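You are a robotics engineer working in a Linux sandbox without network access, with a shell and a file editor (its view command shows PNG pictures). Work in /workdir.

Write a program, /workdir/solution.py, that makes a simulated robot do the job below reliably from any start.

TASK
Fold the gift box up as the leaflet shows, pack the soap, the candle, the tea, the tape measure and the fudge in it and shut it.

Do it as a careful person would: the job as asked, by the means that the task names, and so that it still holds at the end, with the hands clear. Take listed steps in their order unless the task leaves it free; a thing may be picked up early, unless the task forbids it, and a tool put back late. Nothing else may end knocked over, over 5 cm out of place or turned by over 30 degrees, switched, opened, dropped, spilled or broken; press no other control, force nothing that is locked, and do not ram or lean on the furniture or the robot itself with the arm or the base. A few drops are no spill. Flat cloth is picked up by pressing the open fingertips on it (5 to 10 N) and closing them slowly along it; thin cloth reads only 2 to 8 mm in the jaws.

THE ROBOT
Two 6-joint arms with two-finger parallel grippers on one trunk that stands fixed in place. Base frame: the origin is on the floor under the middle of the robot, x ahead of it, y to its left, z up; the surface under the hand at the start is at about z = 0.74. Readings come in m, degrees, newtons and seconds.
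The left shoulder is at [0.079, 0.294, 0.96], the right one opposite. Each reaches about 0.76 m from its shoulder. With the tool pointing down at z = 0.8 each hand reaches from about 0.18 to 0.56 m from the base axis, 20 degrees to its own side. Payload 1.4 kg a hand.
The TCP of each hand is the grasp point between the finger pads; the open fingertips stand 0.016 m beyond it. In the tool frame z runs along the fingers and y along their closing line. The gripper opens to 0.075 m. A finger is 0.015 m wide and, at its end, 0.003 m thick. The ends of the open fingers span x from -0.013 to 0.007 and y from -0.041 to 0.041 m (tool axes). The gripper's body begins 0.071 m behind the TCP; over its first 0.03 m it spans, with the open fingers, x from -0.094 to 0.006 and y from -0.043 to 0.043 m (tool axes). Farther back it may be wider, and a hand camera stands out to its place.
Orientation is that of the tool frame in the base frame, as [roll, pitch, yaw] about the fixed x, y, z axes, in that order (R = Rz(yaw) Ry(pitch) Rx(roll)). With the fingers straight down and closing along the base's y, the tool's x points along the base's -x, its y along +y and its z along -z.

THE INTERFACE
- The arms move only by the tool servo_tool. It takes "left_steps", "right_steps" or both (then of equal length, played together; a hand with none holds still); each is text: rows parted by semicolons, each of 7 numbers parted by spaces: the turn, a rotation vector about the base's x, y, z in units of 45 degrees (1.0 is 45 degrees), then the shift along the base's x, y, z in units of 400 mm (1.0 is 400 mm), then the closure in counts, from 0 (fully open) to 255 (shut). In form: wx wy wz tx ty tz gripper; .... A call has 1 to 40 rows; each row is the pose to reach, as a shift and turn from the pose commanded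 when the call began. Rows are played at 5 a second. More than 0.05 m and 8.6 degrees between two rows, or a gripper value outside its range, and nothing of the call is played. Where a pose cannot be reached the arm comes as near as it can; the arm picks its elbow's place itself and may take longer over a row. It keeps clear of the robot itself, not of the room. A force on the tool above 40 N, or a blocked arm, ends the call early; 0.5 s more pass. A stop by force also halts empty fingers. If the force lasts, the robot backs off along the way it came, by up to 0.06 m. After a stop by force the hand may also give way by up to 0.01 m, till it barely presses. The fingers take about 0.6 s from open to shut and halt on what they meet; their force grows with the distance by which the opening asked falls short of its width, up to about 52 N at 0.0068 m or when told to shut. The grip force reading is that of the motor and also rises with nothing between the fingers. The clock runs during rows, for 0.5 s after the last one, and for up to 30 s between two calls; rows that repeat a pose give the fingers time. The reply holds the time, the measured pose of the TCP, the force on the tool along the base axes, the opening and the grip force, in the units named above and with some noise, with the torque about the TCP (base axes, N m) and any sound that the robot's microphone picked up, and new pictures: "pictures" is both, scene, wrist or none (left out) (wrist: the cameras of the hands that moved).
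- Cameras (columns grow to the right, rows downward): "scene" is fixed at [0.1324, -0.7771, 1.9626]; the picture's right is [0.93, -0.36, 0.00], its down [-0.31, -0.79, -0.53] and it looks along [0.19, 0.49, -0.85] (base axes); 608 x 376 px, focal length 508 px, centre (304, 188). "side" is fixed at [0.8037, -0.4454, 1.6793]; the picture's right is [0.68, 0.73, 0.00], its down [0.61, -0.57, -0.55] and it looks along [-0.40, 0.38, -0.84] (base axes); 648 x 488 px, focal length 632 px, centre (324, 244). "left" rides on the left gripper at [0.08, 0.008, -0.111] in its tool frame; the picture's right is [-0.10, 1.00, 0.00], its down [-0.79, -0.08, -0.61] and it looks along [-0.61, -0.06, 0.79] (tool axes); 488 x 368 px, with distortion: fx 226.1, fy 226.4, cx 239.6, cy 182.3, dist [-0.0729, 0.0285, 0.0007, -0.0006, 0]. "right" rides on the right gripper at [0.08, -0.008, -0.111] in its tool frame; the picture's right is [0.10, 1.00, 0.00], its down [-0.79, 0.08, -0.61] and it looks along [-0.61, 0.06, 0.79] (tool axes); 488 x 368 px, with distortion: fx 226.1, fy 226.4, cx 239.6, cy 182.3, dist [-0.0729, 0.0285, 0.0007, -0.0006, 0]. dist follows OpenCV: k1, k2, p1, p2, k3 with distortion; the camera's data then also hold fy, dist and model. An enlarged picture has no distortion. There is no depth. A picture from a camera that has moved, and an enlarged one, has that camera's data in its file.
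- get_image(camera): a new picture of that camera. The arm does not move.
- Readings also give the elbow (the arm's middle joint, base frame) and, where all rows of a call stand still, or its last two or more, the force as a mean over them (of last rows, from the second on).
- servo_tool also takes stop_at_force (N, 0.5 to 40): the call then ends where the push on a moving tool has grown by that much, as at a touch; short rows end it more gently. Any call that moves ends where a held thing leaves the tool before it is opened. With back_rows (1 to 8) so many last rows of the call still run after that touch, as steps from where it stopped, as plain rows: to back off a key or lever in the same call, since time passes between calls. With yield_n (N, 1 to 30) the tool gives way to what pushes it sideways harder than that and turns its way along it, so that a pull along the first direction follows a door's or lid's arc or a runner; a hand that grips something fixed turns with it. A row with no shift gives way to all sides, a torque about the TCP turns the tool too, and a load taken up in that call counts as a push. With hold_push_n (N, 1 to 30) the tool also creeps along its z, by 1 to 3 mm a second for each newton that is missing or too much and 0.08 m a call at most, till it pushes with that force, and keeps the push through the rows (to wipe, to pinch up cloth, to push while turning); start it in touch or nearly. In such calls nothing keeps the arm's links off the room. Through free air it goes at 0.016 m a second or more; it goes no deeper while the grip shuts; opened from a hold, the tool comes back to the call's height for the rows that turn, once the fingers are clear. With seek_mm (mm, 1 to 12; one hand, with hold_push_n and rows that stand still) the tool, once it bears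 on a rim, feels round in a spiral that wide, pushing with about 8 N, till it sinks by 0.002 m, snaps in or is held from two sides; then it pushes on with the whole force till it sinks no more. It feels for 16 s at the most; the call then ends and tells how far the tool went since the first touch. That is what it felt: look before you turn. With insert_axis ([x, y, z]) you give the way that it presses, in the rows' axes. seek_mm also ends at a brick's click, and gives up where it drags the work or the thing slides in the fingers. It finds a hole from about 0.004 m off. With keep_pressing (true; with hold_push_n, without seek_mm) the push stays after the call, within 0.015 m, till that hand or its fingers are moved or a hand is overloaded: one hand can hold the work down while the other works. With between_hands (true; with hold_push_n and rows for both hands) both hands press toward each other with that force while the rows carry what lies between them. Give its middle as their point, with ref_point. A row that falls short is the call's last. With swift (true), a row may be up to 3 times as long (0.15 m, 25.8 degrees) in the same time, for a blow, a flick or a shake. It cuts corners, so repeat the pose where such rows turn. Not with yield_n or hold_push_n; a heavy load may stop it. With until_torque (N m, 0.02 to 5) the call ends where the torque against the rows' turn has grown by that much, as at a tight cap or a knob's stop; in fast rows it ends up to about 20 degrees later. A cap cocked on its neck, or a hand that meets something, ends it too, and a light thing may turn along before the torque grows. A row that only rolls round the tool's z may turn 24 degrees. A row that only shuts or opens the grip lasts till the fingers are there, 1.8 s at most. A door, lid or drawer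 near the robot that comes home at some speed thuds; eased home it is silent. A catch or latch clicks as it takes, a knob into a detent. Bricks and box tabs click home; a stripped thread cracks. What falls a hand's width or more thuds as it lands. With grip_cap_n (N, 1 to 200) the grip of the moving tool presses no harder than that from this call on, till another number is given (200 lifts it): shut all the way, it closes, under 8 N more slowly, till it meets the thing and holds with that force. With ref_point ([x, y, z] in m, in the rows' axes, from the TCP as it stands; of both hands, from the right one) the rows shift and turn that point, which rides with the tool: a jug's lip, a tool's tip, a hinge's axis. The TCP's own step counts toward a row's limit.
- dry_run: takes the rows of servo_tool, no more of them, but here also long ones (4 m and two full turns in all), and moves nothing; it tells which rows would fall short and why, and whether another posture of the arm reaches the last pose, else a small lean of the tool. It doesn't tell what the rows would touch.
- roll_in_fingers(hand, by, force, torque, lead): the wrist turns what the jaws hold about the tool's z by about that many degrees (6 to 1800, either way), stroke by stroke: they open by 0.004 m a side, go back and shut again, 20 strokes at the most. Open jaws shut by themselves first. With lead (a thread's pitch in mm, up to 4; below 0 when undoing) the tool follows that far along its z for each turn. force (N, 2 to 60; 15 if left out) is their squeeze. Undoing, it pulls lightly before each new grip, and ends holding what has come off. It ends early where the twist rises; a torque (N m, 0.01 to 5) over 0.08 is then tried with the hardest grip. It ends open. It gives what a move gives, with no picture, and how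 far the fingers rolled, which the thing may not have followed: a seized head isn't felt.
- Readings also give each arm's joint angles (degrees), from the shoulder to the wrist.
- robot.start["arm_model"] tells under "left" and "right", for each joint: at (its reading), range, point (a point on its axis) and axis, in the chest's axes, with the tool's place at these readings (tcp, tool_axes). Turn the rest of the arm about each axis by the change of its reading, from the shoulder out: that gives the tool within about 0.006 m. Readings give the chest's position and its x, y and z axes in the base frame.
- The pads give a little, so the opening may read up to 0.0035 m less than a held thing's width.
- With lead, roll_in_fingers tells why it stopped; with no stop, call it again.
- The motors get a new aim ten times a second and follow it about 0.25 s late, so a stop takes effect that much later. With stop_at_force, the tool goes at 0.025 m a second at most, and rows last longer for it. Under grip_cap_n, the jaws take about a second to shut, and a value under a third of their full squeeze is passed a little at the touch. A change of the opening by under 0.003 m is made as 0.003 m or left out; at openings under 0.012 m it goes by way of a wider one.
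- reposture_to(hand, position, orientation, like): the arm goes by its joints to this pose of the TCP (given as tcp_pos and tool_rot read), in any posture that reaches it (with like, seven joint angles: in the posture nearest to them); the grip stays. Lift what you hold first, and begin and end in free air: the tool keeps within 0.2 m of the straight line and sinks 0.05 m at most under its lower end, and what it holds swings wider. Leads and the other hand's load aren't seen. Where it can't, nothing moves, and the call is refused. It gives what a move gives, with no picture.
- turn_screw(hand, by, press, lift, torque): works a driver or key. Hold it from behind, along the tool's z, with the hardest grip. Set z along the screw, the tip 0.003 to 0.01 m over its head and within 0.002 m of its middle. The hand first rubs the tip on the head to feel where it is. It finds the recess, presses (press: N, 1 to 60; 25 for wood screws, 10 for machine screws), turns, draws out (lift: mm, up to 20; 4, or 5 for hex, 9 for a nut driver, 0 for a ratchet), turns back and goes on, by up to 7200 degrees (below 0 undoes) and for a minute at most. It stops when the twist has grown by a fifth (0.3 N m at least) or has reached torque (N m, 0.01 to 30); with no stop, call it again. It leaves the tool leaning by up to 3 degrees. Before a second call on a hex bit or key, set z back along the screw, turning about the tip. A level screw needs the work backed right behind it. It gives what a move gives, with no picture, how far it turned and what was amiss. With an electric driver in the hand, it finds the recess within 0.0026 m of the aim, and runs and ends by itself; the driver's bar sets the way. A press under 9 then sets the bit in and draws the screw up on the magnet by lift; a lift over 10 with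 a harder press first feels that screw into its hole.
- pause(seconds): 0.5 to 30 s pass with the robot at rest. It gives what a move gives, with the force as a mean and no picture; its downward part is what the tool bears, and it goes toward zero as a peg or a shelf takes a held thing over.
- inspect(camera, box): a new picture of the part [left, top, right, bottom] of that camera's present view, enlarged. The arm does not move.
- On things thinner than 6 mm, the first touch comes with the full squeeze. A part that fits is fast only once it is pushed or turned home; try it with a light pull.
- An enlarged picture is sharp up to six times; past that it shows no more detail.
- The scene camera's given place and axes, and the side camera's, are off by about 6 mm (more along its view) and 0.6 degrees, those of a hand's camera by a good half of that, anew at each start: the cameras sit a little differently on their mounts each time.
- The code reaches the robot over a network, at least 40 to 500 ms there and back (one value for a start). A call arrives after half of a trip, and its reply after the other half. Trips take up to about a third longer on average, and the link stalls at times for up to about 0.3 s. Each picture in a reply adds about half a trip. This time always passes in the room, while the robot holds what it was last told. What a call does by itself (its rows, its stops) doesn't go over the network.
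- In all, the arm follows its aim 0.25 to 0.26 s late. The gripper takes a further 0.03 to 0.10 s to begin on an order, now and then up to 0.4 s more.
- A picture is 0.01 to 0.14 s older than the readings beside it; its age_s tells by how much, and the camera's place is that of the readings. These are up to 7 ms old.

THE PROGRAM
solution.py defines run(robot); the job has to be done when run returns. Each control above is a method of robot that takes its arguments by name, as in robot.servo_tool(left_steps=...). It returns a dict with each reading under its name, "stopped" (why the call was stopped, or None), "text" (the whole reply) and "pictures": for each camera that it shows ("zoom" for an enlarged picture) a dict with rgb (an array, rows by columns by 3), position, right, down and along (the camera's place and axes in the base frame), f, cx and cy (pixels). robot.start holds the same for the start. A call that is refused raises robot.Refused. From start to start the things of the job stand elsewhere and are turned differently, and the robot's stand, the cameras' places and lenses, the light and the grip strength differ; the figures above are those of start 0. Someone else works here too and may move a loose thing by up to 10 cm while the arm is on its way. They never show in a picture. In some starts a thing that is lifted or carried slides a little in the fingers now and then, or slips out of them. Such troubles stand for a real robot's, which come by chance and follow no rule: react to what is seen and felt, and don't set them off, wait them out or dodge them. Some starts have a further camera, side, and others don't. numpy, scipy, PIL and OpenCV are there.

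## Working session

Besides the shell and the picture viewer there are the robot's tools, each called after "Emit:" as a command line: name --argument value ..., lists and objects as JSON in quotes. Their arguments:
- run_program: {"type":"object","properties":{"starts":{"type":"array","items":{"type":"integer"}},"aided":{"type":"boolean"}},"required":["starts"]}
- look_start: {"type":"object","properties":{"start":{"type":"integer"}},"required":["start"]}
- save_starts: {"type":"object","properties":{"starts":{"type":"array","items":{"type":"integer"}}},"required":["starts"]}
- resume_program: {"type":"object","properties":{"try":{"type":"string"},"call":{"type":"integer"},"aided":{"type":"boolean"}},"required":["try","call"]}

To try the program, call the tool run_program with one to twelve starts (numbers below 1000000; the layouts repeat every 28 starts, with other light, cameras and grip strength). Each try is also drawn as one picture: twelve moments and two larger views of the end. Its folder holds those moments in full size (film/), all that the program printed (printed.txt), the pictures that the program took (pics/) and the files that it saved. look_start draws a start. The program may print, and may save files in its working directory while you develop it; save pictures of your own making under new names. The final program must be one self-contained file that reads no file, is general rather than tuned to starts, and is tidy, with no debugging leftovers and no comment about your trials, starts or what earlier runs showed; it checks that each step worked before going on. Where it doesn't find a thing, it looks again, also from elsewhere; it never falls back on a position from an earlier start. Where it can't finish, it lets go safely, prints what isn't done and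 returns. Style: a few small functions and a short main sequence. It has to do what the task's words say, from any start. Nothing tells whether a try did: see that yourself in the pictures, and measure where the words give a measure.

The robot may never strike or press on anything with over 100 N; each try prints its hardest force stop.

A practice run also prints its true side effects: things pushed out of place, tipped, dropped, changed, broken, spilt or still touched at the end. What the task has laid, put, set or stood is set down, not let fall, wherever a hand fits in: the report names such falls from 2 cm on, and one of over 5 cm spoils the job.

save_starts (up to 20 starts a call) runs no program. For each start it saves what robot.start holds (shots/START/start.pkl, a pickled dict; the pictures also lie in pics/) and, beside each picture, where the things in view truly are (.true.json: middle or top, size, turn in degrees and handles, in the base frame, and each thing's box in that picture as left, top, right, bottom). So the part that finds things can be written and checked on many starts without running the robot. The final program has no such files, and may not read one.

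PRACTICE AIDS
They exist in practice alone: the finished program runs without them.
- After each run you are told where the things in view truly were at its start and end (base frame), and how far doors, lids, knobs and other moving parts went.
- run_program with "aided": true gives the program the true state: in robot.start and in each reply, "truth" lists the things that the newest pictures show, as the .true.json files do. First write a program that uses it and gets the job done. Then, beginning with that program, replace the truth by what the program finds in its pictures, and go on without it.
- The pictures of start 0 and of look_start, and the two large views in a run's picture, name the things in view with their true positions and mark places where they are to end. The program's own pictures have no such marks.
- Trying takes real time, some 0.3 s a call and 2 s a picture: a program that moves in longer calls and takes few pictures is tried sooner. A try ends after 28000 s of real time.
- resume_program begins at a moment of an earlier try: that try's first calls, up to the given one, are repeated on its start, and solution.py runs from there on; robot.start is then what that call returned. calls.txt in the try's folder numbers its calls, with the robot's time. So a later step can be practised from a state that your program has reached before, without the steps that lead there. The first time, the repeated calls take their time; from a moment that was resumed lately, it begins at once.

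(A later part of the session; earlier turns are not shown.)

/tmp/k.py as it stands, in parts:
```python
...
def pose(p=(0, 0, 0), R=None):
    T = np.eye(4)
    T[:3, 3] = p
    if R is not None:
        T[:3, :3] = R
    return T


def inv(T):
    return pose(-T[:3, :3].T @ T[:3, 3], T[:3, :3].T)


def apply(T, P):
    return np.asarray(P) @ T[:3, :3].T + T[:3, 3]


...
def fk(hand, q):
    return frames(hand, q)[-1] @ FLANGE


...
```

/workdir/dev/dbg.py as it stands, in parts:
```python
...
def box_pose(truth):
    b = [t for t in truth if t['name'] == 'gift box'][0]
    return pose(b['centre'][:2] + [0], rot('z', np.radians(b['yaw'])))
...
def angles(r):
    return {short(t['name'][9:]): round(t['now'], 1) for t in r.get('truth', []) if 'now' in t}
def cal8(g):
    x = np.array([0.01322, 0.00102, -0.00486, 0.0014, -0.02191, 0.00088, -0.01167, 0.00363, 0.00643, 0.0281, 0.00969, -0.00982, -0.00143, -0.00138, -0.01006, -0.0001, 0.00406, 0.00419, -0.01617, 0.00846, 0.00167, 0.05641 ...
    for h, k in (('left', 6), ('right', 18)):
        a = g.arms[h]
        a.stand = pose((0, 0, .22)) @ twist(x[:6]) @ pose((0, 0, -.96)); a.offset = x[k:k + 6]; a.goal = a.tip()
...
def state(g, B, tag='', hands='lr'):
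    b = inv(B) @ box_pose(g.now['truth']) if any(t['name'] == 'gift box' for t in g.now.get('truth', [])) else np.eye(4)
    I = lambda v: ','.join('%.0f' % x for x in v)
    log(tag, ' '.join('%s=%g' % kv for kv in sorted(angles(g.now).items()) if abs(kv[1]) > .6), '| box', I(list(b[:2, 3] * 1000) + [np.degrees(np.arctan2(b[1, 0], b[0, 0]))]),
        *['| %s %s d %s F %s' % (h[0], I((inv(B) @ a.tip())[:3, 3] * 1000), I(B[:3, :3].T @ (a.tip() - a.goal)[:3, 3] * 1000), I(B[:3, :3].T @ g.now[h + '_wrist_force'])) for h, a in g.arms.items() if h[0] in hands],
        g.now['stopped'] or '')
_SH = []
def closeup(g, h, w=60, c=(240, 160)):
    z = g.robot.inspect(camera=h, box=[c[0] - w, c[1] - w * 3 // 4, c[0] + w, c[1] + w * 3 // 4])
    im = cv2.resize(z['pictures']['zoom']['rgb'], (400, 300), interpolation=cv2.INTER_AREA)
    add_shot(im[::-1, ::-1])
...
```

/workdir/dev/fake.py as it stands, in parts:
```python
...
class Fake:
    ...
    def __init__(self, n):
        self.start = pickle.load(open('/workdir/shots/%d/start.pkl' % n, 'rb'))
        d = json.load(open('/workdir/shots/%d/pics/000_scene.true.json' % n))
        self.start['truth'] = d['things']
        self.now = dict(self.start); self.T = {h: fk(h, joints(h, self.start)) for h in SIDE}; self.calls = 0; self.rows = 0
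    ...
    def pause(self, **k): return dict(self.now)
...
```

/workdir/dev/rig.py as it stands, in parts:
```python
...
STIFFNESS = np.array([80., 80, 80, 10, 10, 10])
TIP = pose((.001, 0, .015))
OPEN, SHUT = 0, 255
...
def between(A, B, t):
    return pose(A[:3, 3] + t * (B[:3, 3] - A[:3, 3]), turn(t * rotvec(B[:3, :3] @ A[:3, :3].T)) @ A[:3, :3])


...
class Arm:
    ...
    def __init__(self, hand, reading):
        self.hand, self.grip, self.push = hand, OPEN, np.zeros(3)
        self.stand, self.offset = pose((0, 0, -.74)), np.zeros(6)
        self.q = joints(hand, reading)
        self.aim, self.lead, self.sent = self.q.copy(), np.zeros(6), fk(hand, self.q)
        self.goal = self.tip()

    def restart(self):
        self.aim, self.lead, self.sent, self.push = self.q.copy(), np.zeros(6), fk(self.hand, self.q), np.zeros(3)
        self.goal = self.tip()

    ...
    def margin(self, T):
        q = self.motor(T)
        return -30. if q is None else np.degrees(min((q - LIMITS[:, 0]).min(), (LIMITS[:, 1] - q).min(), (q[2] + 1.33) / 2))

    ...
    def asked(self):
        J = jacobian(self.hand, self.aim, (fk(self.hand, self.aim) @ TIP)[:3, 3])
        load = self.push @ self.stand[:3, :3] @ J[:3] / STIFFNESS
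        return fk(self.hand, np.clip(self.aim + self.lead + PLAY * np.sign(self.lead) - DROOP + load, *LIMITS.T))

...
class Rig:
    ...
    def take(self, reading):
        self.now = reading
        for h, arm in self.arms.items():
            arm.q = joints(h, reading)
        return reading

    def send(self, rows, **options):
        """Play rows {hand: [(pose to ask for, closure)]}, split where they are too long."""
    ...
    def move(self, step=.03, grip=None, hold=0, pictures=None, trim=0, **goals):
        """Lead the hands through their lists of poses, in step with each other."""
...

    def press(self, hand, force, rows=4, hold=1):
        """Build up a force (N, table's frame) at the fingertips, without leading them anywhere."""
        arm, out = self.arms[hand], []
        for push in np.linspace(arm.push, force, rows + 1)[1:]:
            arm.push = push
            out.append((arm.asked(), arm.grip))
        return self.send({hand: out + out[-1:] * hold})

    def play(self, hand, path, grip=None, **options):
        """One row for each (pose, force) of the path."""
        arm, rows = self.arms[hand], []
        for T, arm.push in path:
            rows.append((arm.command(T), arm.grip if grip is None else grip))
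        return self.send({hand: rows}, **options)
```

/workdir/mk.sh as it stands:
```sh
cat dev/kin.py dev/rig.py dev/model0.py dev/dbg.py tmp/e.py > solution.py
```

View /workdir/tmp/a.png

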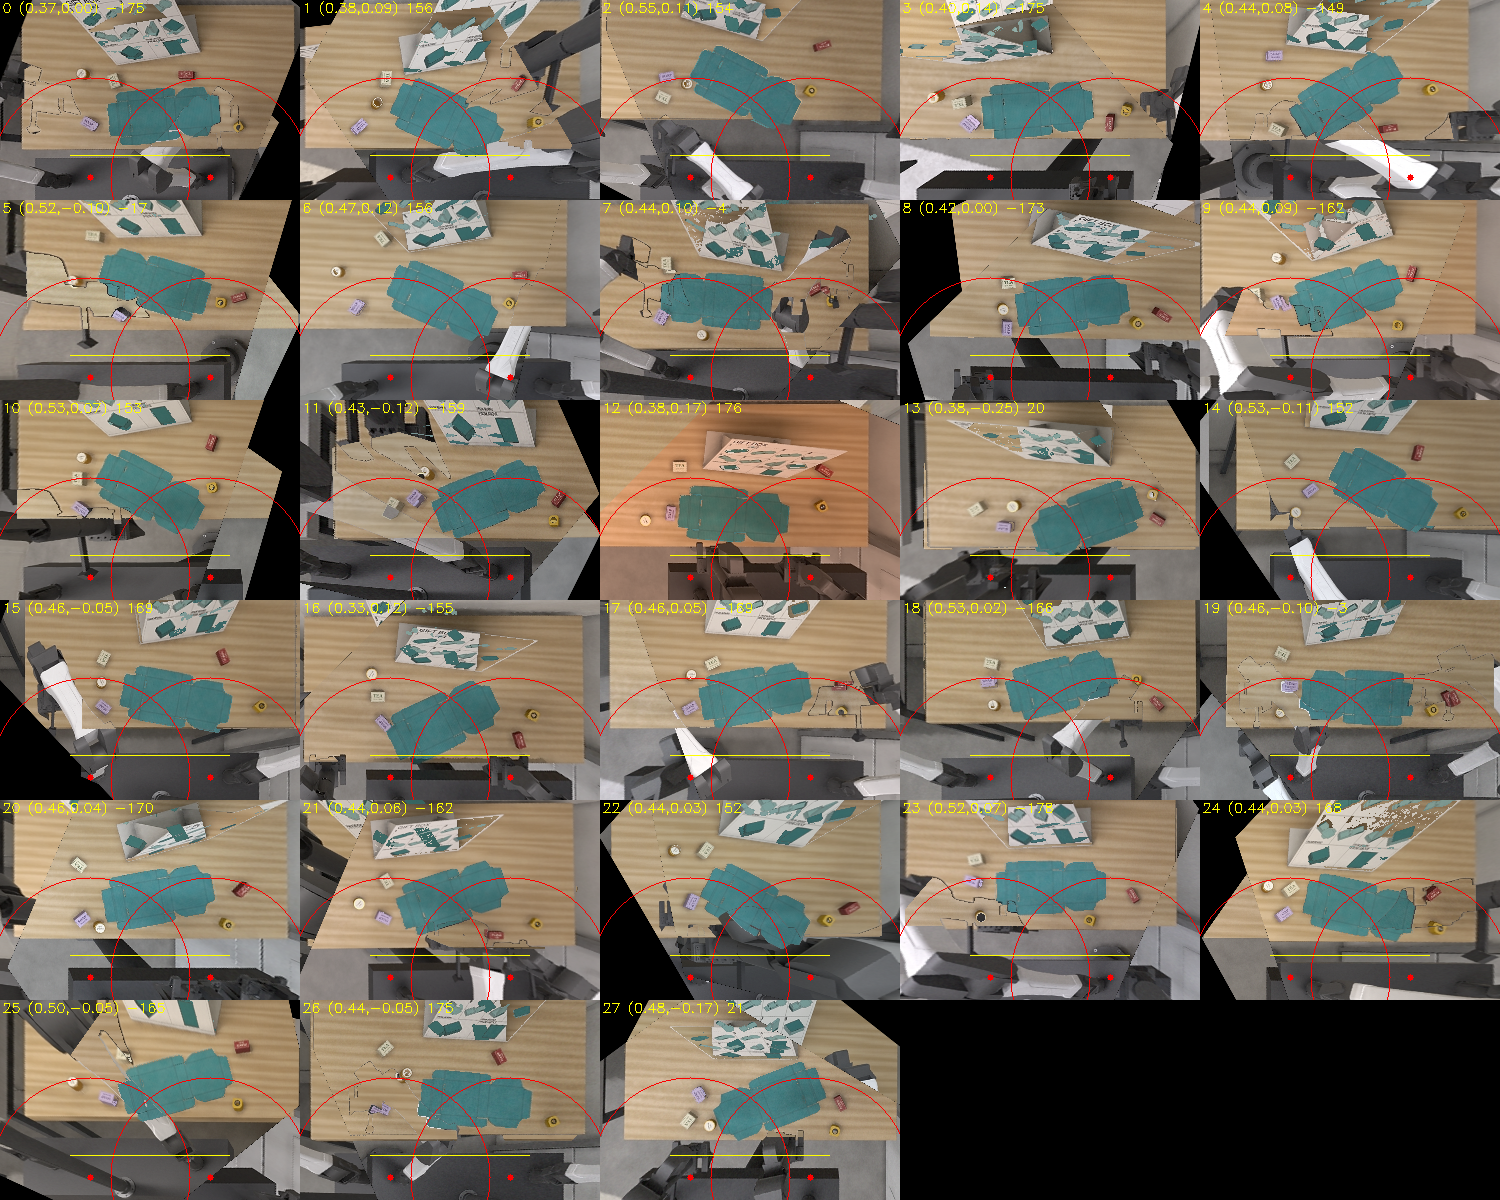

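```bash
cd /workdir; cat dev/kin.py dev/rig.py > /tmp/k.py; cat >> /tmp/k.py <<'E'
def axes(z, x):
    z = np.array(z, float); z /= np.linalg.norm(z)
    x = np.array(x, float); x -= z * (x @ z); x /= np.linalg.norm(x)
    return np.c_[x, np.cross(z, x), z]
PTS=np.array([(7,43,-86),(7,-43,-86),(-94,43,-86),(-94,-43,-86),(-55,16,-50),(-55,-16,-50),(-31,8,-28),(-31,-8,-28),(100,25,-120),(100,-25,-120),(-74,0,-200),(-14,0,-200),(-44,30,-200),(-44,-30,-200)])/1000
def feas(r,psi,t0,t1):
    best=(-99,0,0)
    h=np.array([np.cos(psi),np.sin(psi),0]); o=np.array([np.sin(psi),-np.cos(psi),0])  # panel lies to the right of the hinge
    c=np.array([.06+r,-.3,.7415])
    for phi in np.radians([-30,-15,0,15,30,45]):
        for f in (1,-1):
            m=99
            for t in np.radians(np.linspace(t0,t1,7)):
                d=o*np.cos(t)+np.array([0,0,np.sin(t)])
                T=pose(c+.022*d,axes(-d*np.cos(phi)+h*np.sin(phi),-f*h))
                m=min(m,margin('right',T@inv(TIP)),(apply(T,PTS)[:,2].min()-.742)*2000)
            if m>best[0]: best=(m,np.degrees(phi),f)
    return best
for t0,t1 in ((28,150),(55,150),(80,150),(28,100)):
    print('range',t0,t1,' psi:',*['%9d'%p for p in range(-90,91,15)])
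    for r in (.2,.25,.3,.35,.4,.45,.5,.55):
        print('      r=%.2f       '%r,*['%3d/%3d/%s'%(b[0],b[1],'+-'[b[2]<0]) if b[0]>2 else '        .' for b in (feas(r,np.radians(p),t0,t1) for p in range(-90,91,15))])
E
python3 /tmp/k.py
```

```text
range 28 150  psi:       -90       -75       -60       -45       -30       -15         0        15        30        45        60        75        90
      r=0.20                .         .         .   3/  0/+  11/ 14/+  17/ 14/+  24/  0/+  17/ 14/+  12/ 14/+         .         .         .         .
      r=0.25                .         .         .         .  10/ 14/+  20/ 14/+  21/  0/+  20/ 14/+   7/ 14/+         .         .         .         .
      r=0.30                .         .         .         .  10/ 29/+  19/ 14/+  20/ 14/+  16/ 14/+  10/ 29/+         .         .         .         .
      r=0.35                .         .         .         .  10/ 29/+  13/ 14/+  20/ 14/+  10/ 29/+   7/ 29/+         .         .         .         .
      r=0.40                .         .         .         .         .  10/ 29/+  20/ 14/+  10/ 29/+         .         .         .         .         .
      r=0.45                .         .         .         .         .  10/ 29/+  20/ 14/+  10/ 29/+         .         .         .         .         .
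      r=0.50                .         .         .         .         .   5/ 29/+  10/ 29/+         .         .         .         .         .         .
      r=0.55                .         .         .         .         .         .  10/ 29/+         .         .         .         .         .         .
range 55 150  psi:       -90       -75       -60       -45       -30       -15         0        15        30        45        60        75        90
      r=0.20                .         .         .   3/  0/+  11/ 14/+  17/ 14/+  27/  0/+  32/  0/+  26/  0/+  18/  0/+   6/  0/+   5/-14/+         .
      r=0.25                .         .         .         .  10/ 14/+  24/ 14/+  27/ 14/+  32/  0/+  29/  0/+  23/  0/+  11/  0/+   5/-14/+         .
      r=0.30                .         .         .         .  13/ 29/+  19/ 14/+  27/ 14/+  31/  0/+  27/ 14/+  16/ 14/+  10/  0/+   3/-14/+         .
      r=0.35                .         .         .         .  11/ 29/+  17/ 29/+  27/ 14/+  26/ 14/+  27/ 14/+  17/ 14/+   2/ 14/+         .         .
      r=0.40                .         .         .         .         .  17/ 29/+  27/ 14/+  27/ 14/+  21/ 14/+   6/ 29/+         .         .         .
      r=0.45                .         .         .         .         .  17/ 29/+  23/ 14/+  22/ 14/+  17/ 29/+   8/ 29/+         .         .         .
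      r=0.50                .         .         .         .         .   5/ 29/+  17/ 29/+  17/ 29/+  10/ 29/+         .         .         .         .
      r=0.55                .         .         .         .         .         .  17/ 29/+  12/ 29/+         .         .         .         .         .
range 80 150  psi:       -90       -75       -60       -45       -30       -15         0        15        30        45        60        75        90
      r=0.20                .   2/ 14/-   5/ 29/+   8/ 14/+  15/ 14/+  17/ 14/+  27/  0/+  32/  0/+  26/  0/+  17/  0/+   6/  0/+   5/-14/+         .
      r=0.25                .         .         .   7/ 29/+  11/ 29/+  24/ 14/+  27/ 14/+  32/  0/+  29/  0/+  25/  0/+  11/  0/+   5/-14/+         .
      r=0.30                .         .         .         .  17/ 29/+  19/ 14/+  27/ 14/+  31/  0/+  28/  0/+  28/  0/+  17/  0/+   5/-14/+         .
      r=0.35                .         .         .         .  11/ 29/+  17/ 29/+  27/ 14/+  30/  0/+  28/  0/+  30/  0/+  25/  0/+   5/-14/+   2/-14/+
      r=0.40                .         .         .         .         .  17/ 29/+  27/ 14/+  29/  0/+  28/  0/+  27/  0/+  26/  0/+  15/  0/+   7/-29/-
      r=0.45                .         .         .         .         .  17/ 29/+  23/ 14/+  27/ 14/+  27/ 14/+  27/ 14/+  22/ 14/+  13/  0/+  13/  0/+
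      r=0.50                .         .         .         .         .   5/ 29/+  17/ 29/+  22/ 14/+  18/ 14/+  17/ 29/+  17/ 29/+   6/ 29/+         .
      r=0.55                .         .         .         .         .         .  17/ 29/+  17/ 29/+  17/ 29/+  10/ 29/+         .         .         .
range 28 100  psi:       -90       -75       -60       -45       -30       -15         0        15        30        45        60        75        90
      r=0.20                .         .   7/  0/+  17/  0/+  24/  0/+  24/  0/+  24/  0/+  17/ 14/+  14/ 14/+   6/ 14/+   3/ 29/+         .         .
      r=0.25                .         .  11/  0/+  24/  0/+  24/  0/+  24/  0/+  21/  0/+  20/ 14/+  10/ 29/+   4/ 29/+         .         .         .
      r=0.30                .         .  17/  0/+  24/  0/+  24/  0/+  24/  0/+  20/ 14/+  16/ 14/+  10/ 29/+         .         .         .         .
      r=0.35                .         .  24/  0/+  24/  0/+  24/  0/+  24/  0/+  20/ 14/+  10/ 29/+   7/ 29/+         .         .         .         .
      r=0.40          2/-29/-  10/  0/+  24/  0/+  24/  0/+  24/  0/+  24/  0/+  20/ 14/+  10/ 29/+         .         .         .         .         .
      r=0.45         10/-29/-  13/  0/+  18/ 14/+  20/ 14/+  20/ 14/+  20/ 14/+  20/ 14/+  10/ 29/+         .         .         .         .         .
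      r=0.50                .   6/ 29/+  10/ 29/+  12/ 14/+  18/ 14/+  20/ 14/+  10/ 29/+         .         .         .         .         .         .
      r=0.55                .         .         .  10/ 29/+  10/ 29/+  10/ 29/+  10/ 29/+         .         .         .         .         .         .
```

```bash
cd /workdir; python3 - <<'E'
s=open('dev/rig.py').read()
s=s.replace("self.hand, self.grip, self.push = hand, OPEN, np.zeros(3)","self.hand, self.grip, self.push = hand, OPEN, np.zeros(6)")
s=s.replace("fk(self.hand, self.q), np.zeros(3)","fk(self.hand, self.q), np.zeros(6)")
s=s.replace("load = self.push @ self.stand[:3, :3] @ J[:3] / STIFFNESS","load = (self.push.reshape(2, 3) @ self.stand[:3, :3]).ravel() @ J / STIFFNESS")
s=s.replace("np.linspace(arm.push, force, rows + 1)","np.linspace(arm.push, np.r_[force, 0, 0, 0][:6], rows + 1)")
s=s.replace("def press(self, hand, force, rows=4, hold=1):","def press(self, hand, force, rows=4, hold=1, **options):").replace("return self.send({hand: out + out[-1:] * hold})","return self.send({hand: out + out[-1:] * hold}, **options)")
s+='''

def closure(width):
    return int(round(255 * (1 - np.clip(width / .075, 0, 1))))


def wrench(T, *forces):
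    """Forces, as pairs of point and force, summed up about the fingertips' middle."""
    return sum(np.r_[f, np.cross(p - T[:3, 3], f)] for p, f in forces)
'''
open('dev/rig.py','w').write(s)
s=open('dev/dbg.py').read()
s=s.replace("        g.now['stopped'] or '')\n_SH","        *['w %.1f f %.0f' % (g.now[h + '_grip_width'] * 1000, g.now[h + '_grasp_force']) for h in g.arms if h[0] in hands], g.now['stopped'] or '')\n_SH")
open('dev/dbg.py','w').write(s)
E
cat > tmp/e.py <<'E'
def pinch_lift(g, h, H, L, d=.014, N=10, P=16, top=44, B=None, key='LF', f=1):
    """H: frame on the hinge, x along it, y toward the panel, z up."""
    arm = g.arms[h]
    def at(theta, gap=0):
        i, o = np.array([0, -d, .003]), np.array([0, L * np.cos(theta) + gap, L * np.sin(theta)])
        y = (o - i) / np.linalg.norm(o - i)
        T = H @ pose((i + o) / 2, axes((0, y[2], -y[1]), (f, 0, 0)))
        return T, apply(H, i), apply(H, o)
    T, i, o = at(0, .008)
    up = lambda z: pose((0, 0, z)) @ T
    g.move(**{h: up(.04)}, grip=closure(L + d + .007)); g.move(**{h: up(.008)}, step=.01); g.move(**{h: up(0)}, step=.003, hold=1); state(g, B, 'down', h[0])
    g.press(h, wrench(T, (i, np.array([0, 0, -P + 2])), (o, np.array([0, 0, -2])))); state(g, B, 'pressed', h[0]); closeup(g, h, 80)
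    T, i, o = at(0)
    g.play(h, [(between(arm.goal, T, t), arm.push) for t in (.3, .6, 1, 1, 1, 1)], grip=255, grip_cap_n=N); state(g, B, 'pinched', h[0]); closeup(g, h, 80)
    a0 = 0
    for a1 in (4, 8, 16, 28, top):
        path = []
        for a in np.radians(np.arange(a0 + 2, a1 + 1, 2)):
            T, i, o = at(a)
            n = H[:3, :3] @ (0, -np.sin(a), np.cos(a))
            path.append((T, wrench(T, (i, np.array([0, 0, -P])), (o, n * .27 / L * min(1, a / .2)))))
        g.play(h, path, pictures='wrist'); a0 = a1; state(g, B, '  up %d' % a1, h[0])
        if a1 in (8, top): closeup(g, h, 80)
    g.take(g.robot.pause(seconds=3))
    g.play(h, [(T, arm.push)] * 3, grip=0, grip_cap_n=200); state(g, B, 'open', h[0])
    g.press(h, (0, 0, 0)); g.move(**{h: pose((0, 0, .05)) @ T}, pictures='wrist'); state(g, B, 'off', h[0])


def grasp_turn(g, h, H, L, B, phi=15, f=1, top=152):
    def at(theta, r, side=0):
        t, p = np.radians(theta), np.radians(phi)
        d, n = np.array([0, np.cos(t), np.sin(t)]), np.array([0, -np.sin(t), np.cos(t)])
        return H @ pose(r * d + side * n + (0, 0, .0015), axes(-d * np.cos(p) - np.array([f * np.sin(p), 0, 0]), (f, 0, 0)))
    w = .03
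    t0 = np.radians(30)
    lower = lambda y: H @ pose((0, y + (-np.sin(t0)) * w / 2, .0035 + np.cos(t0) * w / 2)) @ pose(R=(inv(H) @ at(30, 0))[:3, :3])
    g.move(**{h: pose((0, 0, .04)) @ lower(L + .015)}, grip=closure(w)); g.move(**{h: lower(L + .015)}, step=.01, hold=1); state(g, B, 'before', h[0]); closeup(g, h, 80)
    g.move(**{h: lower(.024)}, step=.006, hold=1); state(g, B, 'in', h[0]); closeup(g, h, 80)
    for ww in (.02, .012, .006):
        g.move(**{h: at(30, .016, (ww - .003) / 2 * .5)}, grip=closure(ww), step=.006)
    g.move(**{h: at(30, .016)}, grip=255, hold=3, pictures='wrist'); state(g, B, 'grasped', h[0]); closeup(g, h, 80)
    for a0, a1 in ((30, 60), (60, 90), (90, 120), (120, top)):
        g.move(**{h: [at(a, .016) for a in np.linspace(a0, a1, 7)[1:]]}, hold=1, pictures='both'); state(g, B, 'turn %d' % a1, h[0])
    g.take(g.robot.pause(seconds=8)); state(g, B, 'held', h[0])
    g.move(**{h: [at(a, .016) for a in np.linspace(top, 92, 10)[1:]]}, hold=1)
    g.move(**{h: at(92, .016)}, grip=closure(.04), hold=2); g.move(**{h: at(92, .1)}, pictures='both'); state(g, B, 'done', h[0])


def run(robot):
    g = Rig(robot); cal8(g)
    B = box_pose(robot.start['truth'])
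    H = B @ pose((.03, .3136, 0))
    pinch_lift(g, 'right', H, .0404, B=B)
    if angles(g.now).get('LF', 0) > 8:
        B = box_pose(g.now['truth'])
        grasp_turn(g, 'right', B @ pose((.0, .3136, 0)), .0404, B)
E
sh mk.sh; sed -i "s/self.start\['truth'\] = d\['things'\]/self.start['truth'] = [dict(t, now=20) if 'now' in t else t for t in d['things']]/" dev/fake.py; python3 dev/fake.py 8
```

```text
ok 27
```

```bash
cd /workdir; ls; cat mk.sh; wc -l dev/*.py tmp/e.py; cat tmp/e.py
```

```text
dev
mk.sh
pics
runs
shots
solution.py
start0
tmp
cat dev/kin.py dev/rig.py dev/model0.py dev/dbg.py tmp/e.py > solution.py
   48 dev/dbg.py
   32 dev/fake.py
  110 dev/kin.py
   77 dev/model0.py
  149 dev/rig.py
   54 dev/rig0.py
   56 tmp/e.py
  526 total
def pinch_lift(g, h, H, L, d=.014, N=10, P=16, top=44, B=None, key='LF', f=1):
    """H: frame on the hinge, x along it, y toward the panel, z up."""
    arm = g.arms[h]
    def at(theta, gap=0):
        i, o = np.array([0, -d, .003]), np.array([0, L * np.cos(theta) + gap, L * np.sin(theta)])
        y = (o - i) / np.linalg.norm(o - i)
        T = H @ pose((i + o) / 2, axes((0, y[2], -y[1]), (f, 0, 0)))
        return T, apply(H, i), apply(H, o)
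    T, i, o = at(0, .008)
    up = lambda z: pose((0, 0, z)) @ T
    g.move(**{h: up(.04)}, grip=closure(L + d + .007)); g.move(**{h: up(.008)}, step=.01); g.move(**{h: up(0)}, step=.003, hold=1); state(g, B, 'down', h[0])
    g.press(h, wrench(T, (i, np.array([0, 0, -P + 2])), (o, np.array([0, 0, -2])))); state(g, B, 'pressed', h[0]); closeup(g, h, 80)
    T, i, o = at(0)
    g.play(h, [(between(arm.goal, T, t), arm.push) for t in (.3, .6, 1, 1, 1, 1)], grip=255, grip_cap_n=N); state(g, B, 'pinched', h[0]); closeup(g, h, 80)
    a0 = 0
    for a1 in (4, 8, 16, 28, top):
        path = []
        for a in np.radians(np.arange(a0 + 2, a1 + 1, 2)):
            T, i, o = at(a)
            n = H[:3, :3] @ (0, -np.sin(a), np.cos(a))
            path.append((T, wrench(T, (i, np.array([0, 0, -P])), (o, n * .27 / L * min(1, a / .2)))))
        g.play(h, path, pictures='wrist'); a0 = a1; state(g, B, '  up %d' % a1, h[0])
        if a1 in (8, top): closeup(g, h, 80)
    g.take(g.robot.pause(seconds=3))
    g.play(h, [(T, arm.push)] * 3, grip=0, grip_cap_n=200); state(g, B, 'open', h[0])
    g.press(h, (0, 0, 0)); g.move(**{h: pose((0, 0, .05)) @ T}, pictures='wrist'); state(g, B, 'off', h[0])


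def grasp_turn(g, h, H, L, B, phi=15, f=1, top=152):
    def at(theta, r, side=0):
        t, p = np.radians(theta), np.radians(phi)
        d, n = np.array([0, np.cos(t), np.sin(t)]), np.array([0, -np.sin(t), np.cos(t)])
        return H @ pose(r * d + side * n + (0, 0, .0015), axes(-d * np.cos(p) - np.array([f * np.sin(p), 0, 0]), (f, 0, 0)))
    w = .03
    t0 = np.radians(30)
    lower = lambda y: H @ pose((0, y + (-np.sin(t0)) * w / 2, .0035 + np.cos(t0) * w / 2)) @ pose(R=(inv(H) @ at(30, 0))[:3, :3])
    g.move(**{h: pose((0, 0, .04)) @ lower(L + .015)}, grip=closure(w)); g.move(**{h: lower(L + .015)}, step=.01, hold=1); state(g, B, 'before', h[0]); closeup(g, h, 80)
    g.move(**{h: lower(.024)}, step=.006, hold=1); state(g, B, 'in', h[0]); closeup(g, h, 80)
    for ww in (.02, .012, .006):
        g.move(**{h: at(30, .016, (ww - .003) / 2 * .5)}, grip=closure(ww), step=.006)
    g.move(**{h: at(30, .016)}, grip=255, hold=3, pictures='wrist'); state(g, B, 'grasped', h[0]); closeup(g, h, 80)
    for a0, a1 in ((30, 60), (60, 90), (90, 120), (120, top)):
        g.move(**{h: [at(a, .016) for a in np.linspace(a0, a1, 7)[1:]]}, hold=1, pictures='both'); state(g, B, 'turn %d' % a1, h[0])
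    g.take(g.robot.pause(seconds=8)); state(g, B, 'held', h[0])
    g.move(**{h: [at(a, .016) for a in np.linspace(top, 92, 10)[1:]]}, hold=1)
    g.move(**{h: at(92, .016)}, grip=closure(.04), hold=2); g.move(**{h: at(92, .1)}, pictures='both'); state(g, B, 'done', h[0])


def run(robot):
    g = Rig(robot); cal8(g)
    B = box_pose(robot.start['truth'])
    H = B @ pose((.03, .3136, 0))
    pinch_lift(g, 'right', H, .0404, B=B)
    if angles(g.now).get('LF', 0) > 8:
        B = box_pose(g.now['truth'])
        grasp_turn(g, 'right', B @ pose((.0, .3136, 0)), .0404, B)
```

```bash
cd /workdir; cat dev/kin.py dev/rig.py
```

```text
import numpy as np
from scipy.spatial.transform import Rotation as Rot

SIDE = {'left': 1, 'right': -1}
LIMITS = np.radians([[-148, 148], [-88, 118], [-88, 85], [-178, -2], [-88, 88], [-118, 118]])


def rot(axis, angle):
    c, s = np.cos(angle), np.sin(angle)
    i, j = {'x': (1, 2), 'y': (2, 0), 'z': (0, 1)}[axis]
    R = np.eye(3)
    R[i, i] = R[j, j] = c
    R[j, i], R[i, j] = s, -s
    return R


def pose(p=(0, 0, 0), R=None):
    T = np.eye(4)
    T[:3, 3] = p
    if R is not None:
        T[:3, :3] = R
    return T


def inv(T):
    return pose(-T[:3, :3].T @ T[:3, 3], T[:3, :3].T)


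def apply(T, P):
    return np.asarray(P) @ T[:3, :3].T + T[:3, 3]


def rotvec(R):
    return Rot.from_matrix(R).as_rotvec()


def turn(w):
    return Rot.from_rotvec(w).as_matrix()


def joints(hand, reading):
    q, s = reading[hand + '_joint angles'], SIDE[hand]
    return np.radians([-s * q[0], q[1], q[3] - 90, q[4] - 90, s * (q[5] - 90), s * q[6]])


LINKS = [('z', None), ('y', (.02, 0, 0)), ('y', (0, 0, .264)), ('y', (.245, 0, .06)), ('x', (0, 0, -.074)), ('z', (0, 0, 0))]
FLANGE = pose((-.044, 0, -.1663), np.diag([-1., 1, -1]))


def frames(hand, q):
    T, out = np.eye(4), []
    for (axis, offset), a in zip(LINKS, q):
        T = T @ pose(offset or (.06, .3 * SIDE[hand], .96), rot(axis, a))
        out.append(T)
    return out


def fk(hand, q):
    return frames(hand, q)[-1] @ FLANGE


def jacobian(hand, q, point=None):
    F = frames(hand, q)
    p = (F[-1] @ FLANGE)[:3, 3] if point is None else point
    A = [T[:3, 'xyz'.index(l[0])] for T, l in zip(F, LINKS)]
    return np.array([np.r_[np.cross(a, p - T[:3, 3]), a] for a, T in zip(A, F)]).T


def ik(hand, T):
    """Joint angles for a tool pose, or None where the arm is too short."""
    W = T @ inv(FLANGE)
    w = W[:3, 3] - (.06, .3 * SIDE[hand], .96)
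    a1 = np.arctan2(w[1], w[0])
    M = rot('z', -a1) @ W[:3, :3]
    a5, pitch, a6 = -np.arcsin(np.clip(M[1, 2], -1, 1)), np.arctan2(M[0, 2], M[2, 2]), np.arctan2(M[1, 0], M[1, 1])
    r, h = np.hypot(w[0], w[1]) - .02 + .074 * np.sin(pitch), w[2] + .074 * np.cos(pitch)
    l1, l2, d = .264, np.hypot(.245, .06), np.hypot(r, h)
    c = (l1 * l1 + d * d - l2 * l2) / (2 * l1 * d)
    if abs(c) > 1:
        return None
    a2 = np.pi / 2 - np.arctan2(h, r) - np.arccos(c)
    fore = np.arctan2(.06, .245) - np.arctan2(h - l1 * np.cos(a2), r - l1 * np.sin(a2))
    return np.array([a1, a2, fore - a2, pitch - fore, a5, a6])


def margin(hand, T):
    """How far (degrees) the pose lies inside the arm's range; below 0 it is out of reach."""
    q = ik(hand, T)
    if q is None:
        return -30.
    return np.degrees(min((q - LIMITS[:, 0]).min(), (LIMITS[:, 1] - q).min(), (q[2] + 1.33) / 2))


def tool_rot(azimuth=0., lean=0., side=0., roll=0.):
    """Fingers down, then leaned outward, sideways and rolled (degrees)."""
    a, l, s, r = np.radians([azimuth, lean, side, roll])
    return rot('z', a) @ rot('y', -l) @ rot('x', s) @ rot('z', r) @ FLANGE[:3, :3]


MASSES = [(1, (0, 0, .13), 1.47), (2, (.12, 0, .054), .98), (3, (0, 0, -.054), .47), (4, (0, 0, -.01), .4), (5, (0, 0, -.07), .6)]


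def gravity_torque(hand, q):
    F, tau = frames(hand, q), np.zeros(6)
    for i, centre, mass in MASSES:
        p = apply(F[i], centre)
        for j in range(1, i + 1):
            a, d = F[j][:3, 'xyz'.index(LINKS[j][0])], p - F[j][:3, 3]
            tau[j] += 9.81 * mass * (a[1] * d[0] - a[0] * d[1])
    return tau
PLAY = np.radians([.15, .06, 0, .05, .11, .15])
SAG = np.radians([0, .06, .05, .7, 1., 0])
DROOP = np.radians([0, .1, .25, 0, 0, 0])
STIFFNESS = np.array([80., 80, 80, 10, 10, 10])
TIP = pose((.001, 0, .015))
OPEN, SHUT = 0, 255


def twist(x):
    return pose(x[:3], turn(x[3:]))


def between(A, B, t):
    return pose(A[:3, 3] + t * (B[:3, 3] - A[:3, 3]), turn(t * rotvec(B[:3, :3] @ A[:3, :3].T)) @ A[:3, :3])


def apart(A, B):
    return np.linalg.norm(A[:3, 3] - B[:3, 3]), np.linalg.norm(rotvec(B[:3, :3] @ A[:3, :3].T))


class Arm:
    """One arm. Poses are those of the fingertips in the table's frame."""

    def __init__(self, hand, reading):
        self.hand, self.grip, self.push = hand, OPEN, np.zeros(6)
        self.stand, self.offset = pose((0, 0, -.74)), np.zeros(6)
        self.q = joints(hand, reading)
        self.aim, self.lead, self.sent = self.q.copy(), np.zeros(6), fk(hand, self.q)
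        self.goal = self.tip()

    def restart(self):
        self.aim, self.lead, self.sent, self.push = self.q.copy(), np.zeros(6), fk(self.hand, self.q), np.zeros(6)
        self.goal = self.tip()

    def true_joints(self, q, lead):
        return q + self.offset - PLAY * np.sign(lead) + SAG * gravity_torque(self.hand, q)

    def tip(self):
        return self.stand @ fk(self.hand, self.true_joints(self.q, self.lead)) @ TIP

    def motor(self, T):
        q = ik(self.hand, inv(self.stand) @ T @ inv(TIP))
        return None if q is None else q - self.offset - SAG * gravity_torque(self.hand, q)

    def margin(self, T):
        q = self.motor(T)
        return -30. if q is None else np.degrees(min((q - LIMITS[:, 0]).min(), (LIMITS[:, 1] - q).min(), (q[2] + 1.33) / 2))

    def friction(self, q):
        return np.radians([.33, .15 + .13 * abs(gravity_torque(self.hand, q)[1]), .95, 1., .95, 1.05])

    def command(self, T):
        """The pose to ask for, so that the joints, which trail by their friction, get to T."""
        q = self.motor(T)
        if q is None:
            raise RuntimeError('out of reach %s' % T[:3, 3])
        moves = abs(q - self.aim) > .001
        self.lead = np.where(moves, np.sign(q - self.aim) * self.friction(q), self.lead)
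        self.aim, self.goal = np.where(moves, q, self.aim), T
        return self.asked()

    def asked(self):
        J = jacobian(self.hand, self.aim, (fk(self.hand, self.aim) @ TIP)[:3, 3])
        load = (self.push.reshape(2, 3) @ self.stand[:3, :3]).ravel() @ J / STIFFNESS
        return fk(self.hand, np.clip(self.aim + self.lead + PLAY * np.sign(self.lead) - DROOP + load, *LIMITS.T))

    def trim(self):
        """The pose to ask for to take out what is left of the joints' error."""
        e = self.aim + PLAY * np.sign(self.lead) - self.q
        back = np.sign(e) * self.friction(self.q) * .85
        self.lead = np.where(abs(e) < np.radians([.1, .1, .1, .2, .2, .5]), self.lead, np.where(e * self.lead > 0, self.lead + e, back))
        return self.asked()


class Rig:
    def __init__(self, robot):
        self.robot, self.now = robot, robot.start
        self.arms = {h: Arm(h, self.now) for h in SIDE}

    def take(self, reading):
        self.now = reading
        for h, arm in self.arms.items():
            arm.q = joints(h, reading)
        return reading

    def send(self, rows, **options):
        """Play rows {hand: [(pose to ask for, closure)]}, split where they are too long."""
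        n = max(map(len, rows.values()))
        rows = {h: (r + r[-1:] * n)[:n] for h, r in rows.items()}
        fine, last = {h: [] for h in rows}, {h: self.arms[h].sent for h in rows}
        for i in range(n):
            parts = 1 + int(max(max(np.divide(apart(last[h], rows[h][i][0]), (.048, .145))) for h in rows))
            for h, r in rows.items():
                fine[h] += [(between(last[h], r[i][0], (k + 1) / parts), r[i][1]) for k in range(parts)]
                last[h] = r[i][0]
        n = len(fine[h])
        for k in range(0, n, 40):
            args = dict(options) if k + 40 >= n else {o: v for o, v in options.items() if o != 'pictures'}
            for h, r in fine.items():
                arm = self.arms[h]
                args[h + '_steps'] = '; '.join(' '.join('%.5f' % v for v in np.r_[
                    rotvec(T[:3, :3] @ arm.sent[:3, :3].T) / (np.pi / 4), (T - arm.sent)[:3, 3] / .4]) + ' %d' % g for T, g in r[k:k + 40])
                arm.sent, arm.grip = r[k:k + 40][-1]
            self.take(self.robot.servo_tool(**args))
            if self.now['stopped'] or 'out of reach' in self.now['text']:
                for h in rows:
                    self.arms[h].restart()
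                break
        return self.now

    def move(self, step=.03, grip=None, hold=0, pictures=None, trim=0, **goals):
        """Lead the hands through their lists of poses, in step with each other."""
        goals = {h: [g] if isinstance(g, np.ndarray) else list(g) for h, g in goals.items()}
        rows = {h: [] for h in goals}
        for i in range(max(map(len, goals.values()))):
            ends = {h: (self.arms[h].goal, g[min(i, len(g) - 1)]) for h, g in goals.items()}
            n = 1 + int(max(max(np.divide(apart(*e), (step, min(.12, step * 8)))) for e in ends.values()))
            for h, e in ends.items():
                g = self.arms[h].grip if grip is None else grip[h] if isinstance(grip, dict) else grip
                rows[h] += [(self.arms[h].command(between(*e, (k + 1) / n)), g) for k in range(n)]
        options = {'pictures': pictures} if pictures else {}
        self.send({h: r + r[-1:] * hold for h, r in rows.items()}, **({} if trim else options))
        for k in range(trim):
            self.send({h: [(self.arms[h].trim(), self.arms[h].grip)] for h in goals}, **(options if k == trim - 1 else {}))
        return self.now

    def press(self, hand, force, rows=4, hold=1, **options):
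        """Build up a force (N, table's frame) at the fingertips, without leading them anywhere."""
        arm, out = self.arms[hand], []
        for push in np.linspace(arm.push, np.r_[force, 0, 0, 0][:6], rows + 1)[1:]:
            arm.push = push
            out.append((arm.asked(), arm.grip))
        return self.send({hand: out + out[-1:] * hold}, **options)

    def play(self, hand, path, grip=None, **options):
        """One row for each (pose, force) of the path."""
        arm, rows = self.arms[hand], []
        for T, arm.push in path:
            rows.append((arm.command(T), arm.grip if grip is None else grip))
        return self.send({hand: rows}, **options)


def closure(width):
    return int(round(255 * (1 - np.clip(width / .075, 0, 1))))


def wrench(T, *forces):
    """Forces, as pairs of point and force, summed up about the fingertips' middle."""
    return sum(np.r_[f, np.cross(p - T[:3, 3], f)] for p, f in forces)
```

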